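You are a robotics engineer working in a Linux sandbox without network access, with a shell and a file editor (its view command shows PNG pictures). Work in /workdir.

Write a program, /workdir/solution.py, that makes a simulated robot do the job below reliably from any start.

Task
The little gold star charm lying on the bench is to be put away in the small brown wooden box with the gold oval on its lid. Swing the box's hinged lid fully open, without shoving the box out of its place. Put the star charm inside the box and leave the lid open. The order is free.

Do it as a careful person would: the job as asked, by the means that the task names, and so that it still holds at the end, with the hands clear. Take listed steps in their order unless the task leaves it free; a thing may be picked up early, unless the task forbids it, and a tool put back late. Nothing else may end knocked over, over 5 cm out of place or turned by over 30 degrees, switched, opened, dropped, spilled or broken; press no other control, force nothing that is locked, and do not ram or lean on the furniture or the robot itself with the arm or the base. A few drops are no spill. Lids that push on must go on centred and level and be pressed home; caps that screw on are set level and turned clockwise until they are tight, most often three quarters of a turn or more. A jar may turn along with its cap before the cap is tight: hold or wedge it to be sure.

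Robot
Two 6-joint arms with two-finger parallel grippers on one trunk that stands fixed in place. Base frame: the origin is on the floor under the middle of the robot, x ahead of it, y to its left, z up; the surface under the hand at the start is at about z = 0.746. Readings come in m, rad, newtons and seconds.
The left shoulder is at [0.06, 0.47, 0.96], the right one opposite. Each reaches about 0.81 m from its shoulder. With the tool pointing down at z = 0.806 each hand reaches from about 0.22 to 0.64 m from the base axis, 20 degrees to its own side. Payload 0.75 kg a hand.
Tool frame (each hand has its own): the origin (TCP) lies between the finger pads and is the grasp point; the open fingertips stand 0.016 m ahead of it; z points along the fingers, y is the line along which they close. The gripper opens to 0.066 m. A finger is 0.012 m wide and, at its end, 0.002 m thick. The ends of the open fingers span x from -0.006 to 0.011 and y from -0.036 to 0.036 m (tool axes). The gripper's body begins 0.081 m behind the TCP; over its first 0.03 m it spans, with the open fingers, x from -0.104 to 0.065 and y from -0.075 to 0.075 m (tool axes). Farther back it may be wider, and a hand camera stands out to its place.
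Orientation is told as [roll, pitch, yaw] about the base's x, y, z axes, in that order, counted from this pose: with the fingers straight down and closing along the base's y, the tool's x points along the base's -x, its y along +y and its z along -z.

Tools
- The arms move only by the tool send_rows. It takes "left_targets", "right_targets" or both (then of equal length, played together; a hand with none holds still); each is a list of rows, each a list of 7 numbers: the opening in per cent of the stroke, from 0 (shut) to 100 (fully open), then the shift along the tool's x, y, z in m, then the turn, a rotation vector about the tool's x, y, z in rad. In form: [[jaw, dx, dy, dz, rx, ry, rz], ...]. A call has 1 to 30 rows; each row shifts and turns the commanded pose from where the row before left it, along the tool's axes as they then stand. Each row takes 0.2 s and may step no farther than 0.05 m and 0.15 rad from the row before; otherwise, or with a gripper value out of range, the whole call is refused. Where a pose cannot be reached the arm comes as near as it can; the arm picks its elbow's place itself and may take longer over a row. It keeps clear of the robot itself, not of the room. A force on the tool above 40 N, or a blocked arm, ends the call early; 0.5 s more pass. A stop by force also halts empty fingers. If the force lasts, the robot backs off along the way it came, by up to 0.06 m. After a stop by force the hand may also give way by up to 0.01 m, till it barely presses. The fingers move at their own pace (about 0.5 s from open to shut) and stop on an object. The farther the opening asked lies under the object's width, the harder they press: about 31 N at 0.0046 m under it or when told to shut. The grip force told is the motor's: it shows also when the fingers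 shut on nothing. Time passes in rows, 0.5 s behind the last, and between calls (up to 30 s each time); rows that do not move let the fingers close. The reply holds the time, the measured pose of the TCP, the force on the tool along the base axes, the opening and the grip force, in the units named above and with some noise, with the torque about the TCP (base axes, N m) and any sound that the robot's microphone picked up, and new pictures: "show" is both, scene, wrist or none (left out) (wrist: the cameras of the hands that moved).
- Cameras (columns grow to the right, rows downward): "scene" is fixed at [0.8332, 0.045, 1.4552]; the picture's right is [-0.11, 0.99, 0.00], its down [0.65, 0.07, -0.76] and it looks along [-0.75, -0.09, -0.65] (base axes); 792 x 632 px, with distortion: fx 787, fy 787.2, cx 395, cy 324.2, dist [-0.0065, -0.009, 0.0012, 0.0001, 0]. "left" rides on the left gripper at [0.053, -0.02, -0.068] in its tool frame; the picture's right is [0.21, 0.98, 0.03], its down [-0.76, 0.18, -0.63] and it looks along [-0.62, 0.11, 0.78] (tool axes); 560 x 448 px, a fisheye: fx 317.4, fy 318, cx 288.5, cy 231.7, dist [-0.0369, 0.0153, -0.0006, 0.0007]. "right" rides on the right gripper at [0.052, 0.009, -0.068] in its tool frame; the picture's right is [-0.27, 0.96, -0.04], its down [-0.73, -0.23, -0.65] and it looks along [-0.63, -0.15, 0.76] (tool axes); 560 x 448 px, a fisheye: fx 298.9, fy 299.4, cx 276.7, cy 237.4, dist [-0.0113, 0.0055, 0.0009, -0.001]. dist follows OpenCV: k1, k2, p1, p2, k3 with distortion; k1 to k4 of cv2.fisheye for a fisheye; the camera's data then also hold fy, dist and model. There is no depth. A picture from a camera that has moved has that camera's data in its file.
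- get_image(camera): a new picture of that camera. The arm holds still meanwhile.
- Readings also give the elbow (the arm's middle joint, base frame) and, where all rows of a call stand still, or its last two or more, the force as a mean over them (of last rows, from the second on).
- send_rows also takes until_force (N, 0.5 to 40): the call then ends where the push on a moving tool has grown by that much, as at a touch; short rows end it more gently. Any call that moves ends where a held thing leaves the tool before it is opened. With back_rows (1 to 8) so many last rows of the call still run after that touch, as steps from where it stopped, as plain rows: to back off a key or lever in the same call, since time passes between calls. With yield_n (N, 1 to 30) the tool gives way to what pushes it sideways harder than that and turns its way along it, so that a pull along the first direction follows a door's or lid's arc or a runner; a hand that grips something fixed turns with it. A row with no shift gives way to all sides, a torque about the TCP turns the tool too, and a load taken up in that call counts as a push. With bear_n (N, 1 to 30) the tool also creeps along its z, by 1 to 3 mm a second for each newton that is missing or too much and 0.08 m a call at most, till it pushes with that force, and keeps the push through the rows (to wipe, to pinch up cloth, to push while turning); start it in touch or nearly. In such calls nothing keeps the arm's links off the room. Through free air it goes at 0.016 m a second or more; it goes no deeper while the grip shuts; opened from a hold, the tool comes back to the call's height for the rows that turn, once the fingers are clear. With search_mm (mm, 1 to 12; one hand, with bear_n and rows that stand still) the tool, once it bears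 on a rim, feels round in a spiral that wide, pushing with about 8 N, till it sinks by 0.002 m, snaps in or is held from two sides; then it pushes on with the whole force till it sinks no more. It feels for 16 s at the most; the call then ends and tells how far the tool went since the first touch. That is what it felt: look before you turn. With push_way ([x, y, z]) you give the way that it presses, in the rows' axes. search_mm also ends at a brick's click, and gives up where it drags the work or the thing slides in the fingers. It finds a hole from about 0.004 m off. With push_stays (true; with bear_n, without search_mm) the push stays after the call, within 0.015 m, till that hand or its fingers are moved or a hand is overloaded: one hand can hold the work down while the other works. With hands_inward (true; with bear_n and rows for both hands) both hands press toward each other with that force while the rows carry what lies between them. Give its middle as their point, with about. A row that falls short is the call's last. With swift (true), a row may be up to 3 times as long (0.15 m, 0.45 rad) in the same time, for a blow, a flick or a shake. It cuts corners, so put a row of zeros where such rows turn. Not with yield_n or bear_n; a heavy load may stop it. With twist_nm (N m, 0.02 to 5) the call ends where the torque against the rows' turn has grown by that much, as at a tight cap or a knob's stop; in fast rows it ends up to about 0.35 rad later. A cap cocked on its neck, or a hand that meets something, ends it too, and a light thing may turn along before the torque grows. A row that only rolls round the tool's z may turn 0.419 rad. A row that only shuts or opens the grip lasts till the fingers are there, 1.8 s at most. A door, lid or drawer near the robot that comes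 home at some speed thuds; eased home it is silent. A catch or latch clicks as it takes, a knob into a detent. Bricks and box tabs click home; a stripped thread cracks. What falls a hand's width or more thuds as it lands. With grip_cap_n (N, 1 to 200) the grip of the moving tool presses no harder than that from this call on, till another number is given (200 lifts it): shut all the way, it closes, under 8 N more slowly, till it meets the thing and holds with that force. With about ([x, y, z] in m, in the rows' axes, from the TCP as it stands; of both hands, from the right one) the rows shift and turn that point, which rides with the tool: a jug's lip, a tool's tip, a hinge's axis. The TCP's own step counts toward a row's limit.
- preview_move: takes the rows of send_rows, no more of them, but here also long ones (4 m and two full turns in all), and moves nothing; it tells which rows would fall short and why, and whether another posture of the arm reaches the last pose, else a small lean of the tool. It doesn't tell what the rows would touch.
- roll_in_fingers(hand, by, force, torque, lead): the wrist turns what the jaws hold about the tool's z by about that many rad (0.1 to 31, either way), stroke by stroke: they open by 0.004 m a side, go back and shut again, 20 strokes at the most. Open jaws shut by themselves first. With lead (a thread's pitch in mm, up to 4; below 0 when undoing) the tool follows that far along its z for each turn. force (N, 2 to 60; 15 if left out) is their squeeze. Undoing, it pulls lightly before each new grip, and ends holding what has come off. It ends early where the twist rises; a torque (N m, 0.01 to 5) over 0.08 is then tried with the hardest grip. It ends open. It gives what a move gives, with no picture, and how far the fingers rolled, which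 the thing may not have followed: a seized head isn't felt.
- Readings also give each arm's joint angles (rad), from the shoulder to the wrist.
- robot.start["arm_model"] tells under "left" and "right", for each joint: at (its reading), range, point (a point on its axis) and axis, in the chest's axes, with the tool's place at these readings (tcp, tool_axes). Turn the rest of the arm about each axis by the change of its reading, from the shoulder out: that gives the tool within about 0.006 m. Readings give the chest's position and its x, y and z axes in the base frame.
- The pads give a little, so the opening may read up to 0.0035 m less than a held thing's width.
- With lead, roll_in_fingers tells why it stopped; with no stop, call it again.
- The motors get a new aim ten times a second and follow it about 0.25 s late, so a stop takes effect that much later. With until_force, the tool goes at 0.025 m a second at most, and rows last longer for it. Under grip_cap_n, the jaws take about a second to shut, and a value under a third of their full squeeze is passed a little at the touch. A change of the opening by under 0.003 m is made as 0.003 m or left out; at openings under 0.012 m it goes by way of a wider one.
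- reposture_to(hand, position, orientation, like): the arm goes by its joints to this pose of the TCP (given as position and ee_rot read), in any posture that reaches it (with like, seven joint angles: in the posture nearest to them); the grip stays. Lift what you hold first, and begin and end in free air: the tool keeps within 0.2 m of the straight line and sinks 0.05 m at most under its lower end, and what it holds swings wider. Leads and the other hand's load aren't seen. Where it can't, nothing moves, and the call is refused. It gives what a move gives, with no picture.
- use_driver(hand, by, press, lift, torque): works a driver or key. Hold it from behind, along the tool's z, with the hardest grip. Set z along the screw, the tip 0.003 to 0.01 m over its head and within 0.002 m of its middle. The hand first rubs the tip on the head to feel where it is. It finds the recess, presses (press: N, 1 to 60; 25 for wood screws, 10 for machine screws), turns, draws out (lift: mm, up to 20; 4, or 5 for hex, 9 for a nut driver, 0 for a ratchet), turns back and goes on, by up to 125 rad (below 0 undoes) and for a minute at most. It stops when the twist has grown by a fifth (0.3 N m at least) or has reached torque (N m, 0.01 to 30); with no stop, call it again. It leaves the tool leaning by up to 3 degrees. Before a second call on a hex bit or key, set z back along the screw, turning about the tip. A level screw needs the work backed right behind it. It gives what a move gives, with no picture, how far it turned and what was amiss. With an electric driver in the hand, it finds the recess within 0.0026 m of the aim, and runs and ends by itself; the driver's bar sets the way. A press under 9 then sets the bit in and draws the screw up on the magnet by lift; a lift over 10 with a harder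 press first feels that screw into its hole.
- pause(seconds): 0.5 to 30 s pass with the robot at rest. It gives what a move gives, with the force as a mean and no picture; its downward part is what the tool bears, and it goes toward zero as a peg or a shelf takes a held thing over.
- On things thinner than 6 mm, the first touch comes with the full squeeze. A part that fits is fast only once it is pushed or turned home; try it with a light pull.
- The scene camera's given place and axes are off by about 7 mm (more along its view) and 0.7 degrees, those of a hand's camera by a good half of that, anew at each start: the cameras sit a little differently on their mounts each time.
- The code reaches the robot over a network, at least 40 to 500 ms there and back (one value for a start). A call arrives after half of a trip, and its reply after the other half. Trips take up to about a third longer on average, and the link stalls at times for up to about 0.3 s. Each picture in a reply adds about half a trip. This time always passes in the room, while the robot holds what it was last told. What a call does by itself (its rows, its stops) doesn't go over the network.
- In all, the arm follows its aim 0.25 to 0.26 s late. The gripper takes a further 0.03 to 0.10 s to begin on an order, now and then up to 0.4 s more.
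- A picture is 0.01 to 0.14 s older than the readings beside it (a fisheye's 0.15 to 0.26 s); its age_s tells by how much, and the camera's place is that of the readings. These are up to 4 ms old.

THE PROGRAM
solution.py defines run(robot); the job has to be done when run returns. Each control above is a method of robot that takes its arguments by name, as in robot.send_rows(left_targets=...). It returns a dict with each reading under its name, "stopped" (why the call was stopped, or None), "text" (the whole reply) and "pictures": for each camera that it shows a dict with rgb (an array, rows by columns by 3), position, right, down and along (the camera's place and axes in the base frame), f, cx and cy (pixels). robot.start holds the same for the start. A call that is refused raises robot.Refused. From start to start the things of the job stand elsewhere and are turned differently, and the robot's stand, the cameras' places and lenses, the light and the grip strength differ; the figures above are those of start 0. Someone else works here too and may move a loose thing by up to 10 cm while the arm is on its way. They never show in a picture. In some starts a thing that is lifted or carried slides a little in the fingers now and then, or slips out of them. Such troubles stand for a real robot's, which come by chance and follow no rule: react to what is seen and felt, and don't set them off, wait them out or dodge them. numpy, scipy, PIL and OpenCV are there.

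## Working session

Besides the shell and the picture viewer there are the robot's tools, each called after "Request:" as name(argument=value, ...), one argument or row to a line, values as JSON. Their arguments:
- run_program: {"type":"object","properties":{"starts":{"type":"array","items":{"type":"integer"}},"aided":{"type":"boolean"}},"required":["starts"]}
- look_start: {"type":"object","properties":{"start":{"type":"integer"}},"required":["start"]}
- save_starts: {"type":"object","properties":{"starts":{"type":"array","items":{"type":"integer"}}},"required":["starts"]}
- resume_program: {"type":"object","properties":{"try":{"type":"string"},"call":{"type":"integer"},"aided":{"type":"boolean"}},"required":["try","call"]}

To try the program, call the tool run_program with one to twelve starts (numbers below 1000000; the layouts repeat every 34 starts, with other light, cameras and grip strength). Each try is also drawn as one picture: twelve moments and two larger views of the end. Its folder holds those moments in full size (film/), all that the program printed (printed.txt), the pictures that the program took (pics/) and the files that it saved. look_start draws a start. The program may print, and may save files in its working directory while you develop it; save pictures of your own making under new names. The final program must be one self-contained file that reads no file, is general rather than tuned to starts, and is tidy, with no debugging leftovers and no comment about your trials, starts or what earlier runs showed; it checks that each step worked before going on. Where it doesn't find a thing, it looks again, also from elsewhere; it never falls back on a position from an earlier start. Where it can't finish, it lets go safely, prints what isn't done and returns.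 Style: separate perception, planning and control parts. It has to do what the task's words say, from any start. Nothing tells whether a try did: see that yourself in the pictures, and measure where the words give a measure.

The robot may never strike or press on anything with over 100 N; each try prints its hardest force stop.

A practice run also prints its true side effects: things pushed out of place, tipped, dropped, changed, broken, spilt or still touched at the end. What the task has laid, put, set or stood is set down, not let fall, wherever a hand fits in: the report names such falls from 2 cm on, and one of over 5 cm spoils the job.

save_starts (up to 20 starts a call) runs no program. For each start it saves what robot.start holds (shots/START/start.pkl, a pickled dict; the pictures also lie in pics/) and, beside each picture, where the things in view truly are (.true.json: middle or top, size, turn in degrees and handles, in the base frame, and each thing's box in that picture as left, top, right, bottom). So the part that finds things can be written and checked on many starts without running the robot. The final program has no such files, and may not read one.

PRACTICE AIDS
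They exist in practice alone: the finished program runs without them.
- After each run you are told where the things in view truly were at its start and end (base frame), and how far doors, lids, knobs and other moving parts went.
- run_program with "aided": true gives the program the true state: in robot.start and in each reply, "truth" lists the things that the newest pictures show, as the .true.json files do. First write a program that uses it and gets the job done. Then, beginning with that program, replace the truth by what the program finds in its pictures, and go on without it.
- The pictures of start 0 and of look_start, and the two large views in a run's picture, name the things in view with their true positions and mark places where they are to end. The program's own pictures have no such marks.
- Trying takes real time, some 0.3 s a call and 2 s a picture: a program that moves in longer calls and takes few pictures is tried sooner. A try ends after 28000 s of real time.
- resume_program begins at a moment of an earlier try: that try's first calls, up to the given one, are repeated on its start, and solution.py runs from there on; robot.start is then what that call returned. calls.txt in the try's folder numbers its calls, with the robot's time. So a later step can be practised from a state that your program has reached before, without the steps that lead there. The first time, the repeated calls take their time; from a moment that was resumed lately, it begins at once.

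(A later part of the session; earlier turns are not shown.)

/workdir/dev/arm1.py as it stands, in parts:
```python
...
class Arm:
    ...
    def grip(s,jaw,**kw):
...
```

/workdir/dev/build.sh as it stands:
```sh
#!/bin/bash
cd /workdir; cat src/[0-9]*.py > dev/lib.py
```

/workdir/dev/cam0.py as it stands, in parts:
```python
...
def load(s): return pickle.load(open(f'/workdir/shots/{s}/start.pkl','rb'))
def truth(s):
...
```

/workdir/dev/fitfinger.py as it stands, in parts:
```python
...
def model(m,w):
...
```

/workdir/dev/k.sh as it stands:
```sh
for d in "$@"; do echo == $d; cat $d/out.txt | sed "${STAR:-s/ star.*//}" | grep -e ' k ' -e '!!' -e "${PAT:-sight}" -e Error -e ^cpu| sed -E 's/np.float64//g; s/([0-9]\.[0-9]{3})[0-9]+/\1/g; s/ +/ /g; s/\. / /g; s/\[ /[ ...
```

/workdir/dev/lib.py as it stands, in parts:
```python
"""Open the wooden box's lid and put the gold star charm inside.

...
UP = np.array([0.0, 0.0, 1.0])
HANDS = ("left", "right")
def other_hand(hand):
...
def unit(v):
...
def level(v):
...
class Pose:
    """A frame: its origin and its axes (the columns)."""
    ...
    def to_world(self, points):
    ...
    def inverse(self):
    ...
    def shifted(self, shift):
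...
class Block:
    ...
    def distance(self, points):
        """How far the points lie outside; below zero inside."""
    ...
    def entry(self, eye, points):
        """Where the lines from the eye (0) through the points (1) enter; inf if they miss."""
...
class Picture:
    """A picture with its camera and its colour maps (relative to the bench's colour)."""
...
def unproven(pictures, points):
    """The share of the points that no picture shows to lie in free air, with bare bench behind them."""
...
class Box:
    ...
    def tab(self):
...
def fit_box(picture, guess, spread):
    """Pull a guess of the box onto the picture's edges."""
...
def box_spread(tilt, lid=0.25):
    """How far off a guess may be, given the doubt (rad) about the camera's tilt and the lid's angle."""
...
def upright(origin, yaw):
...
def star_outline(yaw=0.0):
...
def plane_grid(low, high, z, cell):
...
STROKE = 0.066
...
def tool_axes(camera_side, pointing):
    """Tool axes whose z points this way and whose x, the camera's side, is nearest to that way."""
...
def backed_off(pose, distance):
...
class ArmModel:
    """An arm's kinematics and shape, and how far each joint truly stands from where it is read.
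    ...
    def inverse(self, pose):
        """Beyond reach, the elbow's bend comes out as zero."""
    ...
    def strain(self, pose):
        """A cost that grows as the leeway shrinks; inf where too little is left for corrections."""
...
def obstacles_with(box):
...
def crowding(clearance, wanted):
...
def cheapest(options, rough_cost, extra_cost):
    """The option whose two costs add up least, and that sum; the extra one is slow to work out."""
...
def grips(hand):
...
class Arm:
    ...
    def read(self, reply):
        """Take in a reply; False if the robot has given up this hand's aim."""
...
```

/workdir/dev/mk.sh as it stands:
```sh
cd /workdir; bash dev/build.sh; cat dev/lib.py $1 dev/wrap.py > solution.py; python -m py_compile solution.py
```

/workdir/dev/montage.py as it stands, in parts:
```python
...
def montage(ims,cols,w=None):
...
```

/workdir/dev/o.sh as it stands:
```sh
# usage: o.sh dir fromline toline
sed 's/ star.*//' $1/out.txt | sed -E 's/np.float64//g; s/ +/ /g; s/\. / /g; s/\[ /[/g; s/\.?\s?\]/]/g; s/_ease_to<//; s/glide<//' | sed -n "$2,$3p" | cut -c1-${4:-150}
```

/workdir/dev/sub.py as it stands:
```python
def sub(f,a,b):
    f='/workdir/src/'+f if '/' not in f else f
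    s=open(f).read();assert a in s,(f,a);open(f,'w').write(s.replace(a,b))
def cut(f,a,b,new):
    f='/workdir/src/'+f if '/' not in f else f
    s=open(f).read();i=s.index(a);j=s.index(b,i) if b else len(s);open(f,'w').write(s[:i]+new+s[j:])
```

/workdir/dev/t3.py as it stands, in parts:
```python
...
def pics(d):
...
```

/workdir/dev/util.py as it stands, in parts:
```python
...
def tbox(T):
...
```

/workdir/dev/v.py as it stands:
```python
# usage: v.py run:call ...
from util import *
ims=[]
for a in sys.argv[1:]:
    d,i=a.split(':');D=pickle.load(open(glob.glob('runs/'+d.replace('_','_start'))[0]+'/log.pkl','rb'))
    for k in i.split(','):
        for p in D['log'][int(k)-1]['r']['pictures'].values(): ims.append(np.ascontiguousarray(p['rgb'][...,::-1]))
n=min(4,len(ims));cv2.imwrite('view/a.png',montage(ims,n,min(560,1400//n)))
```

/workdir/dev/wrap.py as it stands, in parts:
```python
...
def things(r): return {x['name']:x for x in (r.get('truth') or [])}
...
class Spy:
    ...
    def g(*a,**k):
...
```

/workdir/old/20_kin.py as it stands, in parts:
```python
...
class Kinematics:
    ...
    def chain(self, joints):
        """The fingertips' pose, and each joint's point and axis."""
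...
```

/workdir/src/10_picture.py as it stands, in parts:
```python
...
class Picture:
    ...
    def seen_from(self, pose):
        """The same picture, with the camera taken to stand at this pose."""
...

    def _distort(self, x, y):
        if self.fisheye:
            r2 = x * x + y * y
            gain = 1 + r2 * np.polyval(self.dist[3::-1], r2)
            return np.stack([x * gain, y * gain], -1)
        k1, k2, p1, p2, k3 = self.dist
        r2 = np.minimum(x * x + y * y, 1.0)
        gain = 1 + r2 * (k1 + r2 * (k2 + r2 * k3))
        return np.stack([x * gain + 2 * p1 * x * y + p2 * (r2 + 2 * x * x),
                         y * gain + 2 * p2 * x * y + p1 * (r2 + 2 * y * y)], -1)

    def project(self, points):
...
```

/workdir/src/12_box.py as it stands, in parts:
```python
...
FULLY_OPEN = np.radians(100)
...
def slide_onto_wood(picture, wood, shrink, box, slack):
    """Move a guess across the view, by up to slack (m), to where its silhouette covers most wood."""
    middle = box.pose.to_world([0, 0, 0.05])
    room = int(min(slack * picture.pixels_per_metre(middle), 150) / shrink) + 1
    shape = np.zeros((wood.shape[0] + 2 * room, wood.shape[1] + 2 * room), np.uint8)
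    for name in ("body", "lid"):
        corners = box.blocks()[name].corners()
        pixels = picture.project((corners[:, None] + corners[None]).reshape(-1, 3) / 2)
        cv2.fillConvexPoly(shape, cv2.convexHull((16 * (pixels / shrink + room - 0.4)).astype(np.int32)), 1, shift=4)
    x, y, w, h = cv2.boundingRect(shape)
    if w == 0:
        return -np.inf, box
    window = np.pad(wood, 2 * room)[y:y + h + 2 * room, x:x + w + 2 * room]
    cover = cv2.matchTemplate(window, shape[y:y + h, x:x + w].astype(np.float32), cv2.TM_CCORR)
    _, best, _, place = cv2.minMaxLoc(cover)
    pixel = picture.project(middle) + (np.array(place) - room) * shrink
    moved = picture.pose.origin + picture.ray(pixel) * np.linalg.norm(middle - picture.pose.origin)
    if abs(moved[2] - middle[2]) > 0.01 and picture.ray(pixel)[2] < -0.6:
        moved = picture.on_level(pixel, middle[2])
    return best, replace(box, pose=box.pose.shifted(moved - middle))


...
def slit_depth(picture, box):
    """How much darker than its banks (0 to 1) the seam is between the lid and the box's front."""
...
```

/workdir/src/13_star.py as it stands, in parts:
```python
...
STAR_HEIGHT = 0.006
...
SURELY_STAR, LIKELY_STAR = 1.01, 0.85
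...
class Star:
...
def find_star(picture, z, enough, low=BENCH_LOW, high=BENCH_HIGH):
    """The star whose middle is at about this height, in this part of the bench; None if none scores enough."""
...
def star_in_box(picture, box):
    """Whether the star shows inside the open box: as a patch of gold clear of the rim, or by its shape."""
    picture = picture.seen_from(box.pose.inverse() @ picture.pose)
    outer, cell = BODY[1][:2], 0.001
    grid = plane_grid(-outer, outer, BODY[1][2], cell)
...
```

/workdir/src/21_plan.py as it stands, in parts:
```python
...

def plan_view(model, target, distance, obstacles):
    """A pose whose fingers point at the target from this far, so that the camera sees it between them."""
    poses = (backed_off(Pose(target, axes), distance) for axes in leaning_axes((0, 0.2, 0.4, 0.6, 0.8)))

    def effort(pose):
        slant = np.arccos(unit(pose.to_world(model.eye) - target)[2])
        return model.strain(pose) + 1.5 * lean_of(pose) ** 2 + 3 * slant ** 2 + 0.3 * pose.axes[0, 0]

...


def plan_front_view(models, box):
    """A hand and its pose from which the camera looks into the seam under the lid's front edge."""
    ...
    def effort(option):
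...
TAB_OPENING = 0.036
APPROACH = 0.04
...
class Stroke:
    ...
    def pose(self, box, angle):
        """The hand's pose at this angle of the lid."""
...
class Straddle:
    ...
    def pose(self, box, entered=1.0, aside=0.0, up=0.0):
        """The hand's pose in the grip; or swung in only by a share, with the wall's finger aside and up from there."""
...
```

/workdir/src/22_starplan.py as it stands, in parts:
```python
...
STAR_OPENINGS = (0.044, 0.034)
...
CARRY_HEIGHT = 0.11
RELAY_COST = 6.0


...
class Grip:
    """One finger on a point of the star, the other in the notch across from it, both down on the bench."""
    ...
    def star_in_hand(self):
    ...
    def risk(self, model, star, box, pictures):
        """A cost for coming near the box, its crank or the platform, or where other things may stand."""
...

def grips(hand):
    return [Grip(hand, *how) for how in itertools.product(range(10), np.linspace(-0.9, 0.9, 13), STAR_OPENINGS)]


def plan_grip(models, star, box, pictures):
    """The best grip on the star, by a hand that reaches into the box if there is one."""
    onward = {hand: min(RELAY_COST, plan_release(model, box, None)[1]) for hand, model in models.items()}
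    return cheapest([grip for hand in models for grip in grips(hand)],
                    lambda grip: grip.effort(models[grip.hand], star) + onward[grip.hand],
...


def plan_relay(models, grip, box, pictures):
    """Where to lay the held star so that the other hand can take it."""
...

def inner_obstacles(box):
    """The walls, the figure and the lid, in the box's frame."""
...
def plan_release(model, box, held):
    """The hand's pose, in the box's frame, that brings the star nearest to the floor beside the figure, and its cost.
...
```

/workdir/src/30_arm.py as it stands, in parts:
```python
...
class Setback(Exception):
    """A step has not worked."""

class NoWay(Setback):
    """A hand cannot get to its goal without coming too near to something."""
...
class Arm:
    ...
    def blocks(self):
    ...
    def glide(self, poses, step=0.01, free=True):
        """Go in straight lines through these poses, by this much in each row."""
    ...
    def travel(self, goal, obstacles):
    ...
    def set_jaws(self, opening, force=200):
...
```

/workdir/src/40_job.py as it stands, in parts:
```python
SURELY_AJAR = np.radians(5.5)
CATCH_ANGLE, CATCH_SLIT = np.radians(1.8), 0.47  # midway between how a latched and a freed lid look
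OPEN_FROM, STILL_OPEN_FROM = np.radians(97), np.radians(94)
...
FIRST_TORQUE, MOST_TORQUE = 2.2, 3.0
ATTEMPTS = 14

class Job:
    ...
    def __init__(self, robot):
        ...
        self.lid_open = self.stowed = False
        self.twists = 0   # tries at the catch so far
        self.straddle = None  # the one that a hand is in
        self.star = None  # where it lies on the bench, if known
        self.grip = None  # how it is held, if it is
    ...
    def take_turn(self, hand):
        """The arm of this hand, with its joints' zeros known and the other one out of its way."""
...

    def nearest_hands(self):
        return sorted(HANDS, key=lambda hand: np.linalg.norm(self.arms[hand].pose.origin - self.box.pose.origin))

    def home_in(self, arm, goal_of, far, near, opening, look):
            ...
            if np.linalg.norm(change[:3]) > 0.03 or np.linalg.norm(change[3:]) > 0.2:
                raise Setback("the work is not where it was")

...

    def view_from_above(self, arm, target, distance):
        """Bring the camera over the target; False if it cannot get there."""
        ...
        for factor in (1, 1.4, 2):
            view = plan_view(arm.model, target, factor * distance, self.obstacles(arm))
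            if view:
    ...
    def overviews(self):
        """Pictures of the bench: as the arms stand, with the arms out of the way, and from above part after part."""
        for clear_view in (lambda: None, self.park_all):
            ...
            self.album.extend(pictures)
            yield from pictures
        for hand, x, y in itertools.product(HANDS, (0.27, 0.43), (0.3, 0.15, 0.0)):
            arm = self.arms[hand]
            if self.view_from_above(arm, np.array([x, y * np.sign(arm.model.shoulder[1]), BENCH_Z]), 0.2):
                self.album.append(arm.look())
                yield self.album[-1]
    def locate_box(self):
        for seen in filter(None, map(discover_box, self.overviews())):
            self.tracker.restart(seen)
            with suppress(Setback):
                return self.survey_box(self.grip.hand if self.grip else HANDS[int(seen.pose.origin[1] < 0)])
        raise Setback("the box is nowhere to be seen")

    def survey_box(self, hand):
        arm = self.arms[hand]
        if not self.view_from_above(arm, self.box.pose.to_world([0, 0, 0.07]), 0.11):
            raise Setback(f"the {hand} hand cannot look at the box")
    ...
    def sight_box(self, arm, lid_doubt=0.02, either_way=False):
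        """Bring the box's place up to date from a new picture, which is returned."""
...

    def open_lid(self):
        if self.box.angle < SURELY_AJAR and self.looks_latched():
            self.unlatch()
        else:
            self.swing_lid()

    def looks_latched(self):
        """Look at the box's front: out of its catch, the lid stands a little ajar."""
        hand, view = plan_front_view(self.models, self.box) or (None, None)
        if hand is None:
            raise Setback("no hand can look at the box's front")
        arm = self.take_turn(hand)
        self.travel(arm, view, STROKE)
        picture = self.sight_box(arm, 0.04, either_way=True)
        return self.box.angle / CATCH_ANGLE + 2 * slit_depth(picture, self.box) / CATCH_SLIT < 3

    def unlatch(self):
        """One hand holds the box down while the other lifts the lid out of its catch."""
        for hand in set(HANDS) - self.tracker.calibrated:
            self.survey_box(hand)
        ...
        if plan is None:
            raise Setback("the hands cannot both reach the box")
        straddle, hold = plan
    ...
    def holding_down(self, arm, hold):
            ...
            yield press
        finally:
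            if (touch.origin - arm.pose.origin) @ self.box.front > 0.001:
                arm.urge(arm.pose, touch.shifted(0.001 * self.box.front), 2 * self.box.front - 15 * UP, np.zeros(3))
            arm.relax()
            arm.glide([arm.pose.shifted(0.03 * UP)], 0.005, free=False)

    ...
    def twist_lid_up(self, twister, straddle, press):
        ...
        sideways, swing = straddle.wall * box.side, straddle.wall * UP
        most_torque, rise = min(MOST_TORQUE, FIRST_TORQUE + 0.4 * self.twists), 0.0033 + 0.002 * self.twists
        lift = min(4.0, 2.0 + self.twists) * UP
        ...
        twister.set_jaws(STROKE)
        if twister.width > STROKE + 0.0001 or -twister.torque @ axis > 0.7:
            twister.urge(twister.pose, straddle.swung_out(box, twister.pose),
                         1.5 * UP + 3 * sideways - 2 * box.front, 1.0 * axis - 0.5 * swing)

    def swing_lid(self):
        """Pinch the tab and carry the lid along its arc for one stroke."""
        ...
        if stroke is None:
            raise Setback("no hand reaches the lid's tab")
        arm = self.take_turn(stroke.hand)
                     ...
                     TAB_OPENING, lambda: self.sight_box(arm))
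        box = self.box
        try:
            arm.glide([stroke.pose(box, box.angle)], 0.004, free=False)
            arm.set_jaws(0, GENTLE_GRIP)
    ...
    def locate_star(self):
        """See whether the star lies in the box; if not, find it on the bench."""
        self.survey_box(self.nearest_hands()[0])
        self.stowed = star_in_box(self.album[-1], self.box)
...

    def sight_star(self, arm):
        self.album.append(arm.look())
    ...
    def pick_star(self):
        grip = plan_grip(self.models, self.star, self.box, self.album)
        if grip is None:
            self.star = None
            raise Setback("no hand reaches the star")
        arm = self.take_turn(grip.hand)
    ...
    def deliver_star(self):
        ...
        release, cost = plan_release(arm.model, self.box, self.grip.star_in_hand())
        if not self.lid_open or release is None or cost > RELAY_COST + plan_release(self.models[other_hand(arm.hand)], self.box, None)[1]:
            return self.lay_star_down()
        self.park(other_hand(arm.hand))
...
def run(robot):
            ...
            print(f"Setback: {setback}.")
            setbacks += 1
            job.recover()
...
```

```bash
cd /workdir; PAT=zzz bash dev/k.sh runs/038_start14 | grep -v tab_height; python dev/tw.py runs/038_start14 | grep -v -e glide -e bear_d | head -50; python dev/tw.py runs/038_start1 | grep -v -e bear_d | head -24; cat > dev/ck.py <<'EOF'
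from util import *
for d in sys.argv[1:]:
    D=pickle.load(open(d+'/log.pkl','rb'));last=.5;li=0
    for i,e in enumerate(D['log']):
        c=things(e['r']).get('music box crank')
        if c:
            if abs(c['now']-last)>1.5: print(d,li+1,'->',i+1,e['tag'],last,c['now']);last=c['now']
            li=i
EOF
python dev/ck.py runs/038_start*
```

```text
== runs/038_start14
 k slit_depth 9 .35 facing .67 a .8 lid -0.0 box [.422,.0,.774] 134.0 t0
 k plan_unlatch 13 Straddle('left',cs=-1,wall=1,lean=-0.07) 
 k slit_depth 64 .64 facing .65 a 2.9 lid 2.6 box [.423,.0,.774] 134.0 t0
 k plan_stroke 64 Stroke('left',cs=1,slant=-0.3,lean=(0.325),begin=(0.051),end=(0.903)) 
 k plan_stroke 78 Stroke('right',cs=-1,slant=0,lean=(-0.3),begin=(0.894),end=(1.181)) 
 k plan_stroke 93 Stroke('right',cs=-1,slant=0,lean=(-0.3),begin=(1.166),end=(1.460)) 
 k plan_stroke 107 Stroke('right',cs=-1,slant=0,lean=(-0.175),begin=(1.445),end=(1.755)) 
 k locate_star 126 [310 -82 750.1] 1.29 
 k plan_grip 126 Grip('right',corner=0,lean=(0.6),opening=0.044) cpu2
 k refind_star 132 [318.2 -94.2 750.1] d [8.2 -12.2] 2 1.33 
 k refind_star 134 [319.2 -93.2 750.1] d [1 1] 0 1.37 
 k refind_star 140 [318.9 -94.2 750.4] d [-0.3 -1] 0 1.34 
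 k pick_star 142 w 24.3 cpu2
 k plan_relay 142 Star(middle=array([.3,-0.1,.8]),yaw=(0.785),score=0.0) 
 k plan_grip 155 Grip('right',corner=6,lean=(-0.300),opening=0.044) 
 k refind_star 162 [273 -117.7 750.1] d [3 2.3] 0 1.37 
 k refind_star 164 [272.7 -117.4 750.1] d [-0.3 .3] 0 1.38 
 k refind_star 170 [273 -117.1 750.9] d [.3 .3] 0 1.39 
 k pick_star 172 w 24.5 cpu2
 k plan_relay 172 Star(middle=array([.3,-0.1,.8]),yaw=(0.0),score=0.0) 
 k plan_grip 186 Grip('right',corner=6,lean=(-0.150),opening=0.044) cpu2
 k refind_star 192 [299.7 -117.7 750.1] d [-0.3 2.3] 0 1.17 
 k refind_star 194 [298.7 -116.7 750.1] d [-1 1] 0 1.36 
 k refind_star 201 [299.1 -117 750.6] d [.4 -0.3] 0 1.35 
 k pick_star 203 w 24.3 cpu2
 k plan_relay 203 Star(middle=array([.3,-0.1,.8]),yaw=(3.926),score=0.0) 
 !! 204 stopped in row 26 (right hand): the held thing left the tool [] None
 !! Setback 204 the right hand was stopped: stopped in row 26 (right hand): the held thing left the tool; the commanded pose is now the measured one
 k locate_star 207 None 
cpu 21.8
33 set_ja w64.8 g6 p 0.0 0.0 0.0 r 0.0 0.0 0.0 F 0 -7 0 T -0.4 H 1 0 6 lid -0.0 box -1 1 0 135 t0 
39 set_ja w64.3 g31 p 0.3 -0.3 0.5 r -0.1 -0.1 0.1 F 1 -15 -2 T 0.2 H -1 0 22 lid 0.0 box -1 1 0 135 t0 
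41 urge<t w64.3 g31 p 0.2 -0.3 0.4 r -0.4 -0.1 0.2 F 1 -38 1 T 1.7 H -2 1 22 lid 0.1 box -1 1 0 135 t0 
42 urge<t w64.5 g31 p 0.2 -0.7 -0.1 r -1.1 0.1 0.0 F 2 -34 0 T 1.9 H 0 0 22 lid 0.2 box -1 1 0 135 t0 
44 urge<t w64.5 g32 p 0.3 -0.9 -0.3 r -1.4 0.0 -0.0 F 2 -35 0 T 2.0 H -1 0 24 lid 0.2 box -1 1 0 135 t0 
45 urge<t w64.5 g32 p 0.3 -1.1 -0.6 r -2.1 0.1 -0.1 F 2 -26 -3 T 1.8 H -1 0 24 lid 0.2 box -1 1 0 135 t0 
47 urge<t w64.8 g33 p 0.3 -1.2 -0.3 r -2.7 -0.0 -0.2 F 2 -35 -2 T 1.8 H -1 1 25 lid 0.6 box -1 1 0 135 t0 
49 urge<t w65.0 g33 p 0.4 -1.4 -0.1 r -3.2 0.0 -0.2 F 1 -32 0 T 1.6 H 0 0 25 lid 0.9 box -1 1 0 135 t0 
51 urge<t w65.0 g33 p 0.4 -1.4 0.0 r -3.4 -0.0 -0.2 F 2 -32 -1 T 1.5 H 1 -1 25 lid 1.1 box -1 1 0 135 t0 
53 urge<t w65.3 g33 p 0.6 -2.0 0.8 r -4.5 -0.2 -0.2 F 1 -31 -2 T 1.0 H 1 0 26 lid 2.2 box -1 1 0 135 t0 
55 set_ja w66.0 g0 p 0.8 -2.4 0.9 r -4.7 -0.3 -0.2 F 2 -30 -8 T 0.7 H 1 0 25 lid 2.5 box 0 0 0 135 t0 
56 urge<t w66.0 g0 p 4.9 -6.2 7.8 r -5.9 -0.1 -12.8 F 0 29 1 T -0.5 H 7 0 22 lid 2.5 box 1 -1 0 134 t0 
57 set_ja w66.0 g0 p 4.9 -6.2 7.8 r -5.9 -0.1 -12.8 F 0 25 2 T -0.4 H 6 0 23 lid 2.5 box 1 -1 0 134 t0 
59 relax< w66.0 g0 - F 3 -38 -1 T 0.4 H 1 -1 2 lid 2.5 box 1 -1 0 134 t0 
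50 set_ja w65.6 g7 p 0.0 0.0 0.0 r 0.0 0.0 0.0 F 12 -19 1 T 0.0 H 1 2 5 lid 0.0 box -4 1 0 98 t0 
52 glide< w65.6 g7 - F 12 -21 0 T 0.1 H 2 2 5 lid 0.0 box -4 1 0 98 t0 
53 glide< w65.6 g7 - F 11 -20 0 T 0.1 H -7 -9 7 lid 0.0 box -4 1 1 98 t0 
56 set_ja w65.2 g20 p 0.1 0.1 -0.2 r 0.1 -0.1 -0.0 F 12 -19 0 T 0.2 H -2 -1 21 lid 0.0 box -4 1 0 98 t0 
58 urge<t w65.2 g21 p 0.0 0.1 -0.0 r -0.2 0.2 -0.1 F 13 -20 -2 T 1.1 H -4 -2 23 lid 0.1 box -4 1 1 98 t0 
59 urge<t w65.4 g21 p 0.2 -0.1 -0.2 r -0.6 0.2 0.1 F 15 -26 0 T 1.5 H -3 -1 22 lid 0.1 box -4 1 0 98 t0 
60 urge<t w65.6 g22 p 0.3 -0.3 0.0 r -1.2 0.0 0.0 F 16 -24 0 T 1.5 H -2 -2 23 lid 0.1 box -4 1 0 98 t0 
61 urge<t w65.9 g22 p 0.4 -0.4 0.3 r -1.8 0.1 0.1 F 13 -21 -1 T 1.4 H -3 -2 22 lid 0.1 box -4 1 0 98 t0 
63 urge<t w66.0 g22 p 0.5 -0.6 0.6 r -2.6 -0.1 0.0 F 15 -25 0 T 1.6 H -3 -2 23 lid 0.4 box -4 1 0 98 t0 
65 urge<t w66.1 g22 p 0.3 -0.8 0.7 r -3.5 0.2 -0.1 F 13 -23 0 T 1.6 H -4 -2 24 lid 1.0 box -4 1 0 98 t0 
67 urge<t w66.2 g22 p 0.4 -1.0 1.1 r -4.2 0.0 -0.0 F 14 -23 -2 T 1.0 H -4 -3 26 lid 1.5 box -4 1 0 98 t0 
69 urge<t w66.4 g22 p 0.4 -0.8 1.7 r -5.1 -0.1 -0.0 F 16 -28 -9 T 1.9 H -4 -2 25 lid 2.2 box -4 1 0 98 t0 
71 urge<t w66.5 g22 p 0.4 -0.6 2.2 r -5.8 -0.0 0.0 F 15 -25 -5 T 3.1 H -3 -1 23 lid 2.7 box -4 1 0 98 t0 
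72 set_ja w66.6 g1 p 0.4 -0.6 2.2 r -5.8 -0.0 0.0 F 13 -22 -6 T 2.5 H -3 0 23 lid 2.7 box -4 1 1 98 t0 
73 urge<t w66.5 g1 p 3.6 -5.0 8.4 r -6.2 0.9 -6.0 F -12 16 4 T 0.7 H -5 0 25 lid 2.1 box 0 0 4 95 t4 
74 set_ja w66.5 g1 p 4.0 -5.0 8.6 r -6.2 0.8 -6.6 F -11 14 4 T 1.0 H -5 1 24 lid 2.2 box 0 0 4 95 t4 
75 glide< w66.0 g0 p 14.5 -13.4 58.9 r -5.6 -0.2 -8.8 F 16 -27 -1 T 0.3 H 0 0 18 lid 2.6 box -1 1 1 97 t1 
76 relax< w66.0 g0 - F 16 -28 0 T 0.4 H -2 1 0 lid 2.6 box -1 0 0 97 t0 
77 glide< w66.0 g0 - F 16 -28 -1 T 0.4 H 0 1 -10 lid 2.6 box -1 0 0 97 t0 
runs/038_start1 19 -> 20 glide<swing_lid<open_lid 0.5 20.4
runs/038_start1 75 -> 76 _ease_to<relax<holding_down 20.4 25.5
runs/038_start1 106 -> 107 set_jaws<swing_lid<open_lid 25.5 29.4
runs/038_start14 73 -> 74 set_jaws<swing_lid<open_lid 0.5 3.8
runs/038_start14 104 -> 105 set_jaws<swing_lid<open_lid 3.8 8.4
runs/038_start2 73 -> 74 set_jaws<swing_lid<open_lid 0.5 2.4
```

```bash
cd /workdir; grep -n star_in_box dev/wrap.py; bash dev/o.sh runs/038_start1 1 40 170 | grep -v limber; tail -8 runs/038_start14/out.txt | cut -c1-150; python dev/v.py 038_14:207 038_1:9
```

```text
57:spy_on(globals(),'star_in_box',lambda v,*a:v)
4 r travel<travel<park at [369.1 -442.8 1040.4] miss [-0.9 -2.8 0.4] w 66.0 F [13 2 5] lid -0.0 box [0.329, 0.004, 0.785] 98.0 t0
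5 l travel<travel<view_from_above at [325.8 27.9 928.6] miss [-0.3 0.3 0.1] w 66.0 F [-12 16 -2] lid -0.0 box [0.329, 0.004, 0.785] 98.0 t0
 sight 6 left 0.92 [16.2 -15.3 5.5] [-1.2 0.3 0.2] lid 1.0 box [328 -0.7 753.2] 8.6 lid -0.0 box [0.329, 0.004, 0.785] 98.0 t0
8 l travel<travel<looks_latched at [414.6 30.5 852.9] miss [1.4 -2.1 -0.2] w 66.0 F [-19 20 -2] lid -0.0 box [0.329, 0.004, 0.785] 98.0 t0
 sight 9 left 0.87 [-2.8 -1.3 -6.3] [0.1 -0.4 -0.1] lid 2.8 box [323.6 3.6 758.4] 8.0 lid -0.0 box [0.329, 0.004, 0.785] 98.0 t0
 k slit_depth 9 0.44 facing 0.65 a 2.8 lid -0.0 box [0.329, 0.004, 0.785] 98.0 t0
 k plan_stroke 9 Stroke(hand='left', camera_side=1, slant=-0.15, lean=(0.2), begin=(0.04837917084373207), end=(0.9018542114190309)) 
10 l travel<travel<home_in at [379.3 15.7 865.9] miss [-0.2 -1.1 1.5] w 36.0 F [1 -0 -5] lid -0.0 box [0.329, 0.004, 0.785] 98.0 t0
 sight 15 left 0.78 [-0.8 -0.8 1.5] [-0.4 -0 0.2] lid 2.0 box [322.6 3.7 758.3] 8.2 lid -0.0 box [0.329, 0.004, 0.785] 98.0 t0
16 l settle<<lambda> at [375.1 11.7 841.4] miss [0.9 -1.2 2.5] w 36.0 F [4 -4 6] lid -0.0 box [0.329, 0.004, 0.785] 98.0 t0
 sight 17 left 0.79 [-1 -1.1 -0.1] [-0.4 -0.2 0.1] lid 2.0 box [321.2 3.5 758] 8.3 lid -0.0 box [0.329, 0.004, 0.785] 98.0 t0
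18 l swing_lid<open_lid at [369.6 9.3 825.6] miss [-0.4 -0.8 1.5] w 36.1 F [4 -4 6] lid -0.0 box [0.329, 0.004, 0.785] 98.0 t0
19 l set_jaws<swing_lid<open_lid at [369 9.4 824.6] w 16.2 F [4 -3 6] lid -0.0 box [0.329, 0.004, 0.785] 98.0 t0
 !! 20 stopped in row 9 (left hand): the held thing left the tool; [] None
 !! Setback 20 the left hand was stopped: stopped in row 9 (left hand): the held thing left the tool; the commanded pose is now the measured one
21 l set_jaws<swing_lid<open_lid at [362.8 7.6 854.4] miss [32.2 4.6 -37.3] w 36.0 F [-2 1 -0] lid -0.0 box [0.325, 0.003, 0.785] 98.0 t0
22 l swing_lid<open_lid at [355.6 12.9 894.3] miss [-1.8 0 0.6] w 36.0 F [-0 1 -10] lid -0.0 box [0.325, 0.003, 0.785] 98.0 t0
23 l travel<travel<looks_latched at [405.9 35.6 860.3] miss [-0.5 -0.9 0.8] w 66.0 F [-18 19 -1] lid -0.0 box [0.325, 0.003, 0.785] 98.0 t0
 sight 24 left 0.87 [-1.9 0.6 -0.6] [0.2 -0.1 -1.3] lid 2.1 box [319.3 2.7 757.7] 7.4 lid -0.0 box [0.325, 0.003, 0.785] 98.0 t0
 k slit_depth 24 0.42 facing 0.63 a 2.1 lid -0.0 box [0.325, 0.003, 0.785] 98.0 t0
26 l travel<travel<park at [369.2 441.8 1041.8] miss [-0.7 2 1.9] w 66.0 F [15 -3 5] lid -0.0 box [0.325, 0.003, 0.785] 98.0 t0
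27 r travel<travel<view_from_above at [329.5 -16.8 929.2] miss [-0.7 -0.5 -6.3] w 66.0 F [-9 -15 -1] lid -0.0 box [0.325, 0.003, 0.785] 98.0 t0
 sight 28 right 0.91 [-13.3 12.9 8.8] [4.2 5.8 -1.8] lid -0.3 box [321.8 1.5 757.8] 8.2 lid -0.0 box [0.325, 0.003, 0.785] 98.0 t0
 k plan_unlatch 28 Straddle(hand='left', camera_side=-1, wall=1, lean=-0.07) 
29 r travel<travel<home_in at [294.8 -51 876.1] miss [0.8 -2.7 -5.5] w 0.0 F [6 12 -4] lid -0.0 box [0.325, 0.003, 0.785] 98.0 t0
 sight 34 right 0.88 [-0.5 1.8 -1.4] [0.2 0.6 -0.2] lid -0.0 box [322.1 3.7 756.2] 8.3 lid -0.0 box [0.325, 0.003, 0.785] 98.0 t0
35 r settle<<lambda> at [296.1 -47.4 841.3] miss [1.9 -1.3 -0.8] w 0.0 F [1 2 5] lid -0.0 box [0.325, 0.003, 0.785] 98.0 t0
 sight 36 right 0.83 [-0.5 -0 -0.3] [0.2 0.2 -0.1] lid 0.0 box [321.9 3.4 756.2] 8.4 lid -0.0 box [0.325, 0.003, 0.785] 98.0 t0
37 l travel<travel<home_in at [372 28.9 855] miss [-1.5 -1.2 1] w 66.0 F [-16 21 -0] lid -0.0 box [0.325, 0.003, 0.785] 98.0 t0
   !! Setback 204 the right hand was stopped: stopped in row 26 (right hand): the held thing left the tool; the commanded pose is now the measured one
205 r set_jaws<recover at [ 292.9 -126.   858.3] miss [ 4.1 -9.3 -1.3] w 0.0 F [-2. -2. -1.]  lid 99.4 box [0.425, -0.002, 0.774] 134.0 t0 star [0.268
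206 r travel<travel<view_from_above at [418.9 -25.1 923.9] miss [-1.2 -1.8 -1. ] w 66.0 F [-15. -17.  -2.]  lid 99.4 box [0.425, -0.002, 0.774] 134.0 
   sight 207 right 0.85 [ 0.7  0.8 -0.7] [-0.  -0.1  0. ] lid 100.6 box [431.5  -3.4 746.9] 44.3  lid 99.4 box [0.425, -0.002, 0.774] 134.0 t0 star [0
   k star_in_box 207 True 
   k locate_star 207 None 
208 r travel<travel<park at [ 367.7 -438.8 1041.1] miss [-2.3  1.2  1.2] w 66.0 F [14.  2.  3.]  lid 99.4 box [0.425, -0.002, 0.774] 134.0 t0 star [0.
cpu 21.8
```

View /workdir/view/a.png

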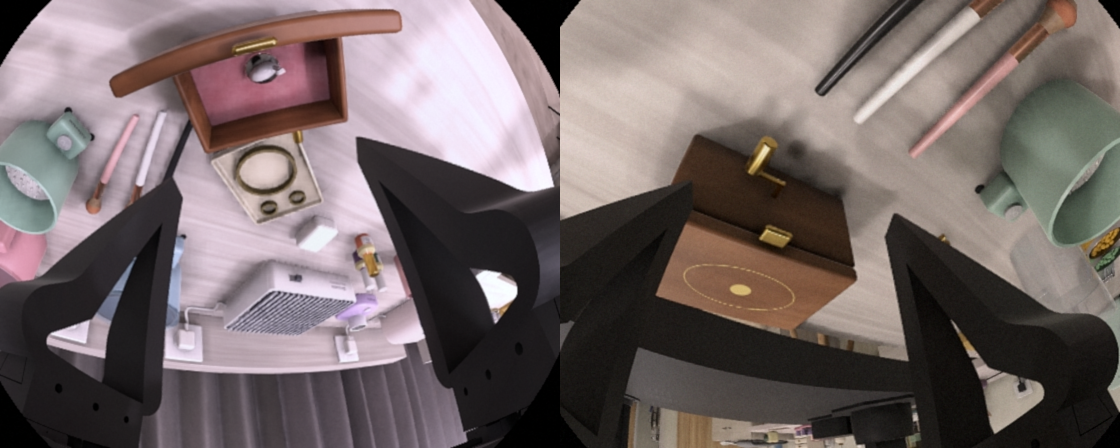

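```bash
cd /workdir; grep -h slit runs/038_*/out.txt | sed 's/ box.*//'; cat > dev/th.py <<'EOF'
from util import *
from t3 import pics
for d in sys.argv[1:]:
    out=[];box=None;z0=None
    for i,e,p in pics(d):
        if 'box' in e: box=Box(Pose(*e['box'][:2]),0.);z0=None
        elif 'tab_height' in e['tag']:
            f=fit_box(p,box,box_spread(0.005,0.04));g=fit_box(p,box,box_spread(0.03,0.04))
            if z0 is None: z0=(f.tab[2],f.angle,g.angle);out.append('|')
            out.append(f"{e['T']['music box lid']['now']:.1f}:{np.degrees((f.tab[2]-z0[0])/.0915):.1f},{np.degrees(f.angle-z0[1]):.1f},{np.degrees(g.angle-z0[2]):.1f}")
    print(d[5:],*out)
EOF
python dev/th.py runs/03[78]_*
```

```text
   k slit_depth 9 0.44 facing 0.65 a 2.8  lid -0.0
   k slit_depth 24 0.42 facing 0.63 a 2.1  lid -0.0
   k slit_depth 81 0.69 facing 0.61 a 3.7  lid 2.6
   k slit_depth 9 0.35 facing 0.67 a 0.8  lid -0.0
   k slit_depth 64 0.64 facing 0.65 a 2.9  lid 2.6
   k slit_depth 8 0.16 facing 0.62 a 0.5  lid -0.0
   k slit_depth 64 0.57 facing 0.64 a 3.1  lid 2.6
037_start10 | 0.0:0.0,0.0,0.0 2.4:2.0,1.9,1.1
037_start14 | -0.0:0.0,0.0,0.0 | 0.0:0.0,0.0,0.0 | 0.0:0.0,0.0,0.0 0.1:-0.1,0.3,0.3 0.1:-0.1,0.2,0.2
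037_start2 | 0.0:0.0,0.0,0.0 1.1:-0.3,-0.3,0.5 1.4:-0.0,0.1,0.9 1.9:0.4,0.7,1.4 2.4:0.8,1.1,1.6 2.9:1.1,1.6,1.9 3.3:1.5,2.0,2.5
037_start6 | -0.0:0.0,0.0,0.0 0.7:0.4,0.5,0.3 2.1:1.4,1.5,1.0 2.4:2.4,2.3,1.6
038_start1 | 0.0:0.0,0.0,0.0 0.1:0.1,0.0,0.0 0.4:0.3,0.3,0.2 1.0:0.6,0.8,0.5 1.5:1.2,1.4,1.0 2.2:1.8,1.8,1.2
038_start14 | 0.0:0.0,0.0,0.0 0.2:0.2,0.1,0.1 0.6:0.5,0.5,0.3 0.9:0.8,0.6,0.4 1.1:1.0,0.7,0.5 2.2:2.2,1.6,1.1
038_start2 | 0.0:0.0,0.0,0.0 1.0:0.2,0.2,0.3 1.4:0.4,0.5,0.7 1.7:0.7,0.9,1.0 2.2:1.1,1.2,1.2 2.5:1.4,1.5,1.5 3.0:2.0,2.0,1.7
```

```bash
cd /workdir/dev; cat > ed.py <<'EOF'
from sub import *
sub('13_star.py','''    picture = picture.seen_from(box.pose.inverse() @ picture.pose)
    outer, cell''','''    picture = picture.without(box.blocks()["lid"], box.blocks()["tab"]).seen_from(box.pose.inverse() @ picture.pose)
    outer, cell''')
sub('10_picture.py','''    def _distort(self''','''    def without(self, *blocks):
        """The same picture, with these blocks and their fringes counted as hidden."""
        other = copy.copy(self)
        other.hidden = self.hidden.copy()
        for block in blocks:
            outline = self.outline_of(block).astype(np.int32)
            cv2.polylines(cv2.fillConvexPoly(other.hidden, outline, 1), [outline], True, 1, 12)
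        return other

    def outline_of(self, block):
        corners = block.corners()
        return cv2.convexHull(self.project((corners[:, None] + corners[None]).reshape(-1, 3) / 2).astype(np.float32))

    def _distort(self''')
cut('12_box.py','''        corners = box.blocks()[name].corners()''','''    x, y, w, h =''','''        outline = picture.outline_of(box.blocks()[name]) / shrink + room - 0.4
        cv2.fillConvexPoly(shape, (16 * outline).astype(np.int32), 1, shift=4)
''')
sub('21_plan.py','def plan_view(model, target, distance, obstacles):','def plan_view(model, target, distance, side, obstacles):')
sub('21_plan.py','''so that the camera sees it between them."""''','''so that the camera sees it from about this side."""''')
sub('21_plan.py','''slant = np.arccos(unit(pose.to_world(model.eye) - target)[2])''','''slant = np.linalg.norm(unit(pose.to_world(model.eye) - target) - unit(side))''')
sub('21_plan.py','+ 3 * slant ** 2','+ 5 * slant ** 2')
sub('40_job.py','def view_from_above(self, arm, target, distance):','def view_from_above(self, arm, target, distance, side=UP):')
sub('40_job.py','factor * distance, self.obstacles','factor * distance, side, self.obstacles')
sub('40_job.py','''    def survey_box(self, hand):
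        arm = self.arms[hand]
        if not self.view_from_above(arm, self.box.pose.to_world([0, 0, 0.07]), 0.11):''','''    def survey_box(self, hand, aside=0.0):
        arm, box = self.arms[hand], self.box
        side = box.pose.axes @ [0.25 * np.sin(box.angle), aside, 1]
        if not self.view_from_above(arm, box.pose.to_world([0, 0, 0.07]), 0.11, side):''')
cut('40_job.py','    def open_lid','    def unlatch','''    def open_lid(self):
        if self.latched and not self.has_come_ajar():
            self.unlatch()
        else:
            self.latched = False
            self.swing_lid()

    def has_come_ajar(self):
        """Compare the box's front with how it first looked: out of its catch, the lid stands a little ajar."""
        hand, view = plan_front_view(self.models, self.box) or (None, None)
        if hand is None:
            raise Setback("no hand can look at the box's front")
        arm = self.take_turn(hand)
        self.travel(arm, view, STROKE)
        gape = slit_depth(self.sight_box(arm, 0.04, either_way=True), self.box) + 3 * self.box.angle
        self.shut_gape = self.shut_gape or gape
        return gape > self.shut_gape + 0.17 or self.box.angle > SURELY_AJAR

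''')
sub('40_job.py','''SURELY_AJAR = np.radians(5.5)
CATCH_ANGLE, CATCH_SLIT = np.radians(1.8), 0.47  # midway between how a latched and a freed lid look''','''LIKELY_AJAR, SURELY_AJAR = np.radians(4), np.radians(6)''')
sub('40_job.py','''        self.twists = 0 ''','''        self.latched, self.shut_gape = True, None
        self.twists = 0 ''')
sub('40_job.py','''                return self.survey_box(self.grip.hand if self.grip else HANDS[int(seen.pose.origin[1] < 0)])
''','''                self.survey_box(self.grip.hand if self.grip else HANDS[int(seen.pose.origin[1] < 0)])
                self.latched = self.box.angle < LIKELY_AJAR
                return
''')
sub('40_job.py','''        finally:
            arm.set_jaws(TAB_OPENING)
            arm.glide([backed_off(arm.pose, APPROACH)])
        self.sight_box(arm, 0.1)
''','''        finally:
            arm.set_jaws(TAB_OPENING)
            arm.glide([backed_off(arm.pose, APPROACH)])
        self.sight_box(arm, 0.1)
''')
sub('40_job.py','''        box = self.box
        try:
            arm.glide([stroke''','''        box, self.box_lost = self.box, True
        try:
            arm.glide([stroke''')
sub('40_job.py','0.0033 + 0.002 * self.twists','0.0026 + 0.0015 * self.twists')
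sub('40_job.py','-twister.torque @ axis > 0.7','-twister.torque @ axis > 1.0')
sub('40_job.py','1.5 * UP + 3 * sideways','UP + 3 * sideways')
cut('40_job.py','''        self.survey_box(self.nearest_hands()[0])''','    def sight_star','''        if self.look_into_box(0.0):
            return
        body = self.box.blocks()["body"]
        for thorough in (False, True):
            for picture in self.close_views() if thorough else self.overviews():
                star = find_star(picture, self.box.pose.origin[2] + STAR_HEIGHT / 2, SURELY_STAR)
                if star and body.entry(picture.pose.origin, star.middle) > 1:
                    self.star = star
                    return
            if not thorough and (self.look_into_box(0.5) or self.look_into_box(-0.5)):
                return
        raise Impasse("the star is nowhere to be seen")

    def look_into_box(self, aside):
        self.survey_box(self.nearest_hand(), aside)
        self.stowed = star_in_box(self.album[-1], self.box)
        return self.stowed

''')
sub('40_job.py','''    def nearest_hands(self):
        return sorted(''','''    def nearest_hand(self):
        return min(''')
sub('40_job.py',''': as the arms stand, with the arms out of the way, and from above part after part."""''',''', as the arms stand and with the arms out of the way."""''')
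sub('40_job.py','''            yield from pictures
''','''            yield from pictures

    def close_views(self):
        """Pictures of the bench from above, part after part."""
''')
sub('40_job.py','map(discover_box, self.overviews())','map(discover_box, itertools.chain(self.overviews(), self.close_views()))')
sub('30_arm.py','''class NoWay''','''class Impasse(Setback):
    """A step has failed in a way that trying again is unlikely to mend."""


class NoWay''')
for w in ('the box is nowhere','the hands cannot both','no hand reaches the lid','no hand reaches the star','no hand can look'):
    sub('40_job.py','Setback("'+w,'Impasse("'+w)
sub('40_job.py','setbacks += 1','setbacks += 4 if isinstance(setback, Impasse) else 1')
sub('40_job.py','ATTEMPTS = 14','ATTEMPTS = 16')
sub('22_starplan.py','''def plan_grip(models, star, box, pictures):
    """The best grip on the star, by a hand that reaches into the box if there is one."""
    onward = {hand: min(RELAY_COST, plan_release(model, box, None)[1]) for hand, model in models.items()}
''','''def plan_grip(models, star, box, pictures, relay_cost):
    """The best grip on the star, counting what it then takes to get it into the box."""
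    direct = {hand: plan_release(model, box, None)[1] for hand, model in models.items()}
    onward = {hand: min(cost, relay_cost + direct[other_hand(hand)]) for hand, cost in direct.items()}
''')
sub('22_starplan.py','RELAY_COST = 6.0\n','')
sub('40_job.py','self.box, self.album)\n        if grip is None','self.box, self.album, self.relay_cost)\n        if grip is None')
sub('40_job.py','''        if not self.lid_open or release is None or cost > RELAY_COST + plan_release(self.models[other_hand(arm.hand)], self.box, None)[1]:
''','''        _, others_cost = plan_release(self.models[other_hand(arm.hand)], self.box, None)
        if not self.lid_open or cost >= self.relay_cost + others_cost:
            self.relay_cost *= 4
''')
sub('40_job.py','''        self.star = None  # where''','''        self.relay_cost = 6.0  # of passing the star to the other hand
        self.star = None  # where''')
EOF
python ed.py; bash mk.sh; cat > s9.py <<'EOF'
from util import *
from multiprocessing import Pool
st=load(0);M={h:ArmModel(st,h,np.array([.052,0,-.068])) for h in HANDS}
lib.unproven=lambda *a:0.0
def f(s):
    T=truth(s);box=replace(tbox(T),angle=FULLY_OPEN);box=replace(box,pose=box.pose.shifted([.006,0,.003]));o=[s]
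    if 'star charm' not in T: return o
    star=Star(np.array(T['star charm']['centre'])+[.006,0,.003],0.3)
    c={h:plan_release(M[h],box,None)[1] for h in HANDS};o+=[np.round(list(c.values()),1)]
    g=plan_grip(M,star,box,[],6);k=plan_release(M[g.hand],box,g.star_in_hand())[1];o+=[g.hand,round(g.lean,2),round(k,1)]
    if k>=6+c[other_hand(g.hand)]:
        p=plan_relay(M,g,box,[]);g=plan_grip(M,p,box,[],24);o+=['relay',p.middle,g.hand,round(g.lean,2),round(g.effort(M[g.hand],p),1),round(g.risk(M[g.hand],p,box,[]),1),round(plan_release(M[g.hand],box,g.star_in_hand())[1],1)]
    return o
with Pool() as p: [print(*o) for o in p.map(f,range(20))]
EOF
python s9.py
```

```text
0 [0.7 2.3] right -0.15 1.8
1 [1.3 1.5] right -0.15 1.7
2 [1.3 0.9] right 0.75 1.0
3 [1.4 inf] right 0.15 inf relay [ 0.3  -0.09  0.76] left -0.3 0.6 0.0 1.8
4 [2. 1.] right -0.3 1.4
5 [0.7 4.8] left -0.15 1.2
6 [0.8 3.1] right -0.15 2.6
7 [0.8 7.3] left -0.9 0.8
8 [0.8 inf] left -0.3 1.4
9 [1.  1.3] right -0.15 1.5
10 [0.8 2.3] left -0.45 1.4
11 [0.8 1.8] right 0.6 1.6
12 [1.3 inf] left -0.3 1.6
13 [inf 0.8] right 0.15 1.0
14 [1.3 inf] left -0.45 1.5
15 [7.5 0.8] right -0.15 1.2
16 [1.1 2.3] right -0.15 1.8
17 [1.  1.3] right -0.0 1.5
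18 [1.  1.3] right -0.15 1.5
19 [1.7 inf] right 0.75 inf relay [0.3  0.   0.76] left -0.0 0.3 1.4 1.9
```

```bash
cd /workdir; cat > dev/s10.py <<'EOF'
from util import *
from t3 import pics
d='runs/038_start14';D=pickle.load(open(d+'/log.pkl','rb'));A=[];ims=[]
for i,e,p in pics(d):
    if 'box' in e: box=Box(Pose(*e['box'][:2]),e['box'][2]);box=replace(box,pose=upright(box.pose.origin,box.yaw))
    if 122<=i<=126: A.append((p,e['r']['pictures'][e['h']]['rgb']))
    if i>=126: break
for e in D['log'][121:126]:
    if 'scene' in e['r'].get('pictures',{}): A.append((Picture(e['r']['pictures']['scene']),e['r']['pictures']['scene']['rgb']))
for p,rgb in A:
    im=np.ascontiguousarray(rgb[...,::-1]);im[p.bare>0]=im[p.bare>0]*[.5,1,.5];ims.append(cv2.resize(im,(560,448)))
cv2.imwrite('view/a.png',montage(ims,4,350))
M={h:ArmModel(D['start'],h,np.array([.052,0,-.068])) for h in HANDS};P=[a[0] for a in A]
star=Star(np.array([.310,-.082,.750]),np.radians(-2))
for h in HANDS:
    g,c=cheapest(grips(h),lambda g:g.effort(M[h],star),lambda g:g.risk(M[h],star,box,P));print(g,c,g.effort(M[h],star),plan_release(M[h],box,None)[1])
print(box.pose.origin,np.degrees(box.angle))
EOF
python dev/s10.py; grep 'sight.*left' runs/038_start14/out.txt | head -1
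```

```text
   sight 6 left 0.92 [ -2.9   8.2 -15.5] [2.4 1.2 0.8] lid -0.8 box [430.   -1.6 752.7] 44.0  lid -0.0 box [0.422, 0.0, 0.774] 134.0 t0 star [0.314, -0.091, 0.746] t0Traceback (most recent call last):
  File "/workdir/dev/s10.py", line 16, in <module>
    g,c=cheapest(grips(h),lambda g:g.effort(M[h],star),lambda g:g.risk(M[h],star,box,P));print(g,c,g.effort(M[h],star),plan_release(M[h],box,None)[1])
                                                                                                   ^^^^^^^^
AttributeError: 'NoneType' object has no attribute 'effort'
```

View /workdir/view/a.png

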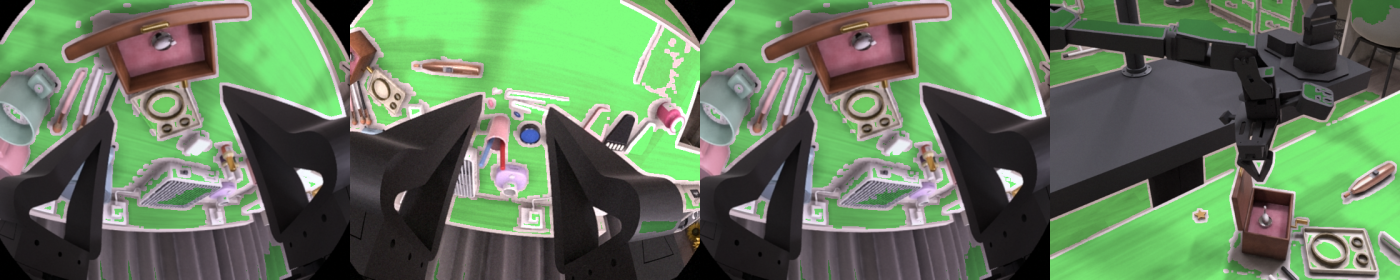

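```bash
cd /workdir/dev; cat > ed.py <<'EOF'
from sub import *
cut('22_starplan.py','def grips(hand)','def inner_obstacles','''def best_grip(model, star, box, pictures):
    """This hand's best grip on the star, and its cost."""
    grips = [Grip(model.hand, *how) for how in itertools.product(range(10), np.linspace(-0.9, 0.9, 13), STAR_OPENINGS)]
    return cheapest(grips, lambda grip: grip.effort(model, star), lambda grip: grip.risk(model, star, box, pictures))


def plan_grip(models, star, box, pictures, relay_cost):
    """The best grip on the star, counting what it then takes to get it into the box."""
    direct = {hand: plan_release(model, box, None)[1] for hand, model in models.items()}
    grips = {hand: best_grip(model, star, box, pictures) for hand, model in models.items()}
    hand, _ = cheapest(HANDS, lambda hand: grips[hand][1],
                       lambda hand: min(direct[hand], relay_cost + direct[other_hand(hand)]))
    return hand and grips[hand][0]


def plan_relay(models, grip, box, pictures):
    """Where to lay the held star so that the other hand can take it."""
    giver, taker = models[grip.hand], models[other_hand(grip.hand)]

    def as_laid(spot):
        return min((Star(spot, yaw) for yaw in np.arange(12) * np.pi / 6),
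                   key=lambda star: grip.effort(giver, star) + crowding(room(grip.pose(star)), 0.05))

    def room(pose):
        return min(o.distance(pose.to_world(giver.bulk[::7])).min() for o in obstacles_with(box)[1:]) - 0.01

    def rough_cost(star):
        outward = unit(level(star.middle - taker.shoulder))
        taking = min(taker.strain(Pose(star.middle, tool_axes(-outward, lean * outward - UP))) + 2.5 * lean ** 2
                     for lean in (0, 0.3, 0.6))
        around = star.middle + np.vstack([star_outline(), 3 * star_outline()])
        return grip.effort(giver, star) + taking + 15 * unproven(pictures, around)

    def risks(star):
        risk = grip.risk(giver, star, box, pictures)
        return risk if np.isinf(risk) else risk + 0.5 * best_grip(taker, star, box, pictures)[1]

    spots = plane_grid([0.25, -0.21], [0.425, 0.21], box.pose.origin[2] + STAR_HEIGHT / 2, 0.035).reshape(-1, 3)
    return cheapest(map(as_laid, spots), rough_cost, risks)[0]


''')
EOF
python ed.py; bash mk.sh; cd ..; python - <<'EOF'
import re
s=open('dev/s10.py').read()
s=s[:s.index('for h in HANDS:\n    g,c')]+'''
t=time.time();g=plan_grip(M,star,box,P,6);print(g,time.time()-t)
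t=time.time();p=plan_relay(M,g,box,P);print(p,time.time()-t,best_grip(M['left'],p,box,P))
'''
open('dev/s10.py','w').write(s)
EOF
python dev/s10.py; cd dev; python s9.py | grep relay
```

```text
Grip(hand='right', corner=0, lean=np.float64(0.29999999999999993), opening=0.044) 1.489236831665039
Star(middle=array([ 0.32, -0.14,  0.75]), yaw=np.float64(0.0), score=0.0) 2.832059860229492 (Grip(hand='left', corner=1, lean=np.float64(-0.45000000000000007), opening=0.044), np.float64(8.16096460055576))
3 [1.4 inf] right 0.15 inf relay [0.29 0.   0.76] left -0.0 0.3 0.5 1.6
19 [1.7 inf] right 0.75 inf relay [ 0.25 -0.03  0.76] left -0.15 0.8 0.1 1.9
```

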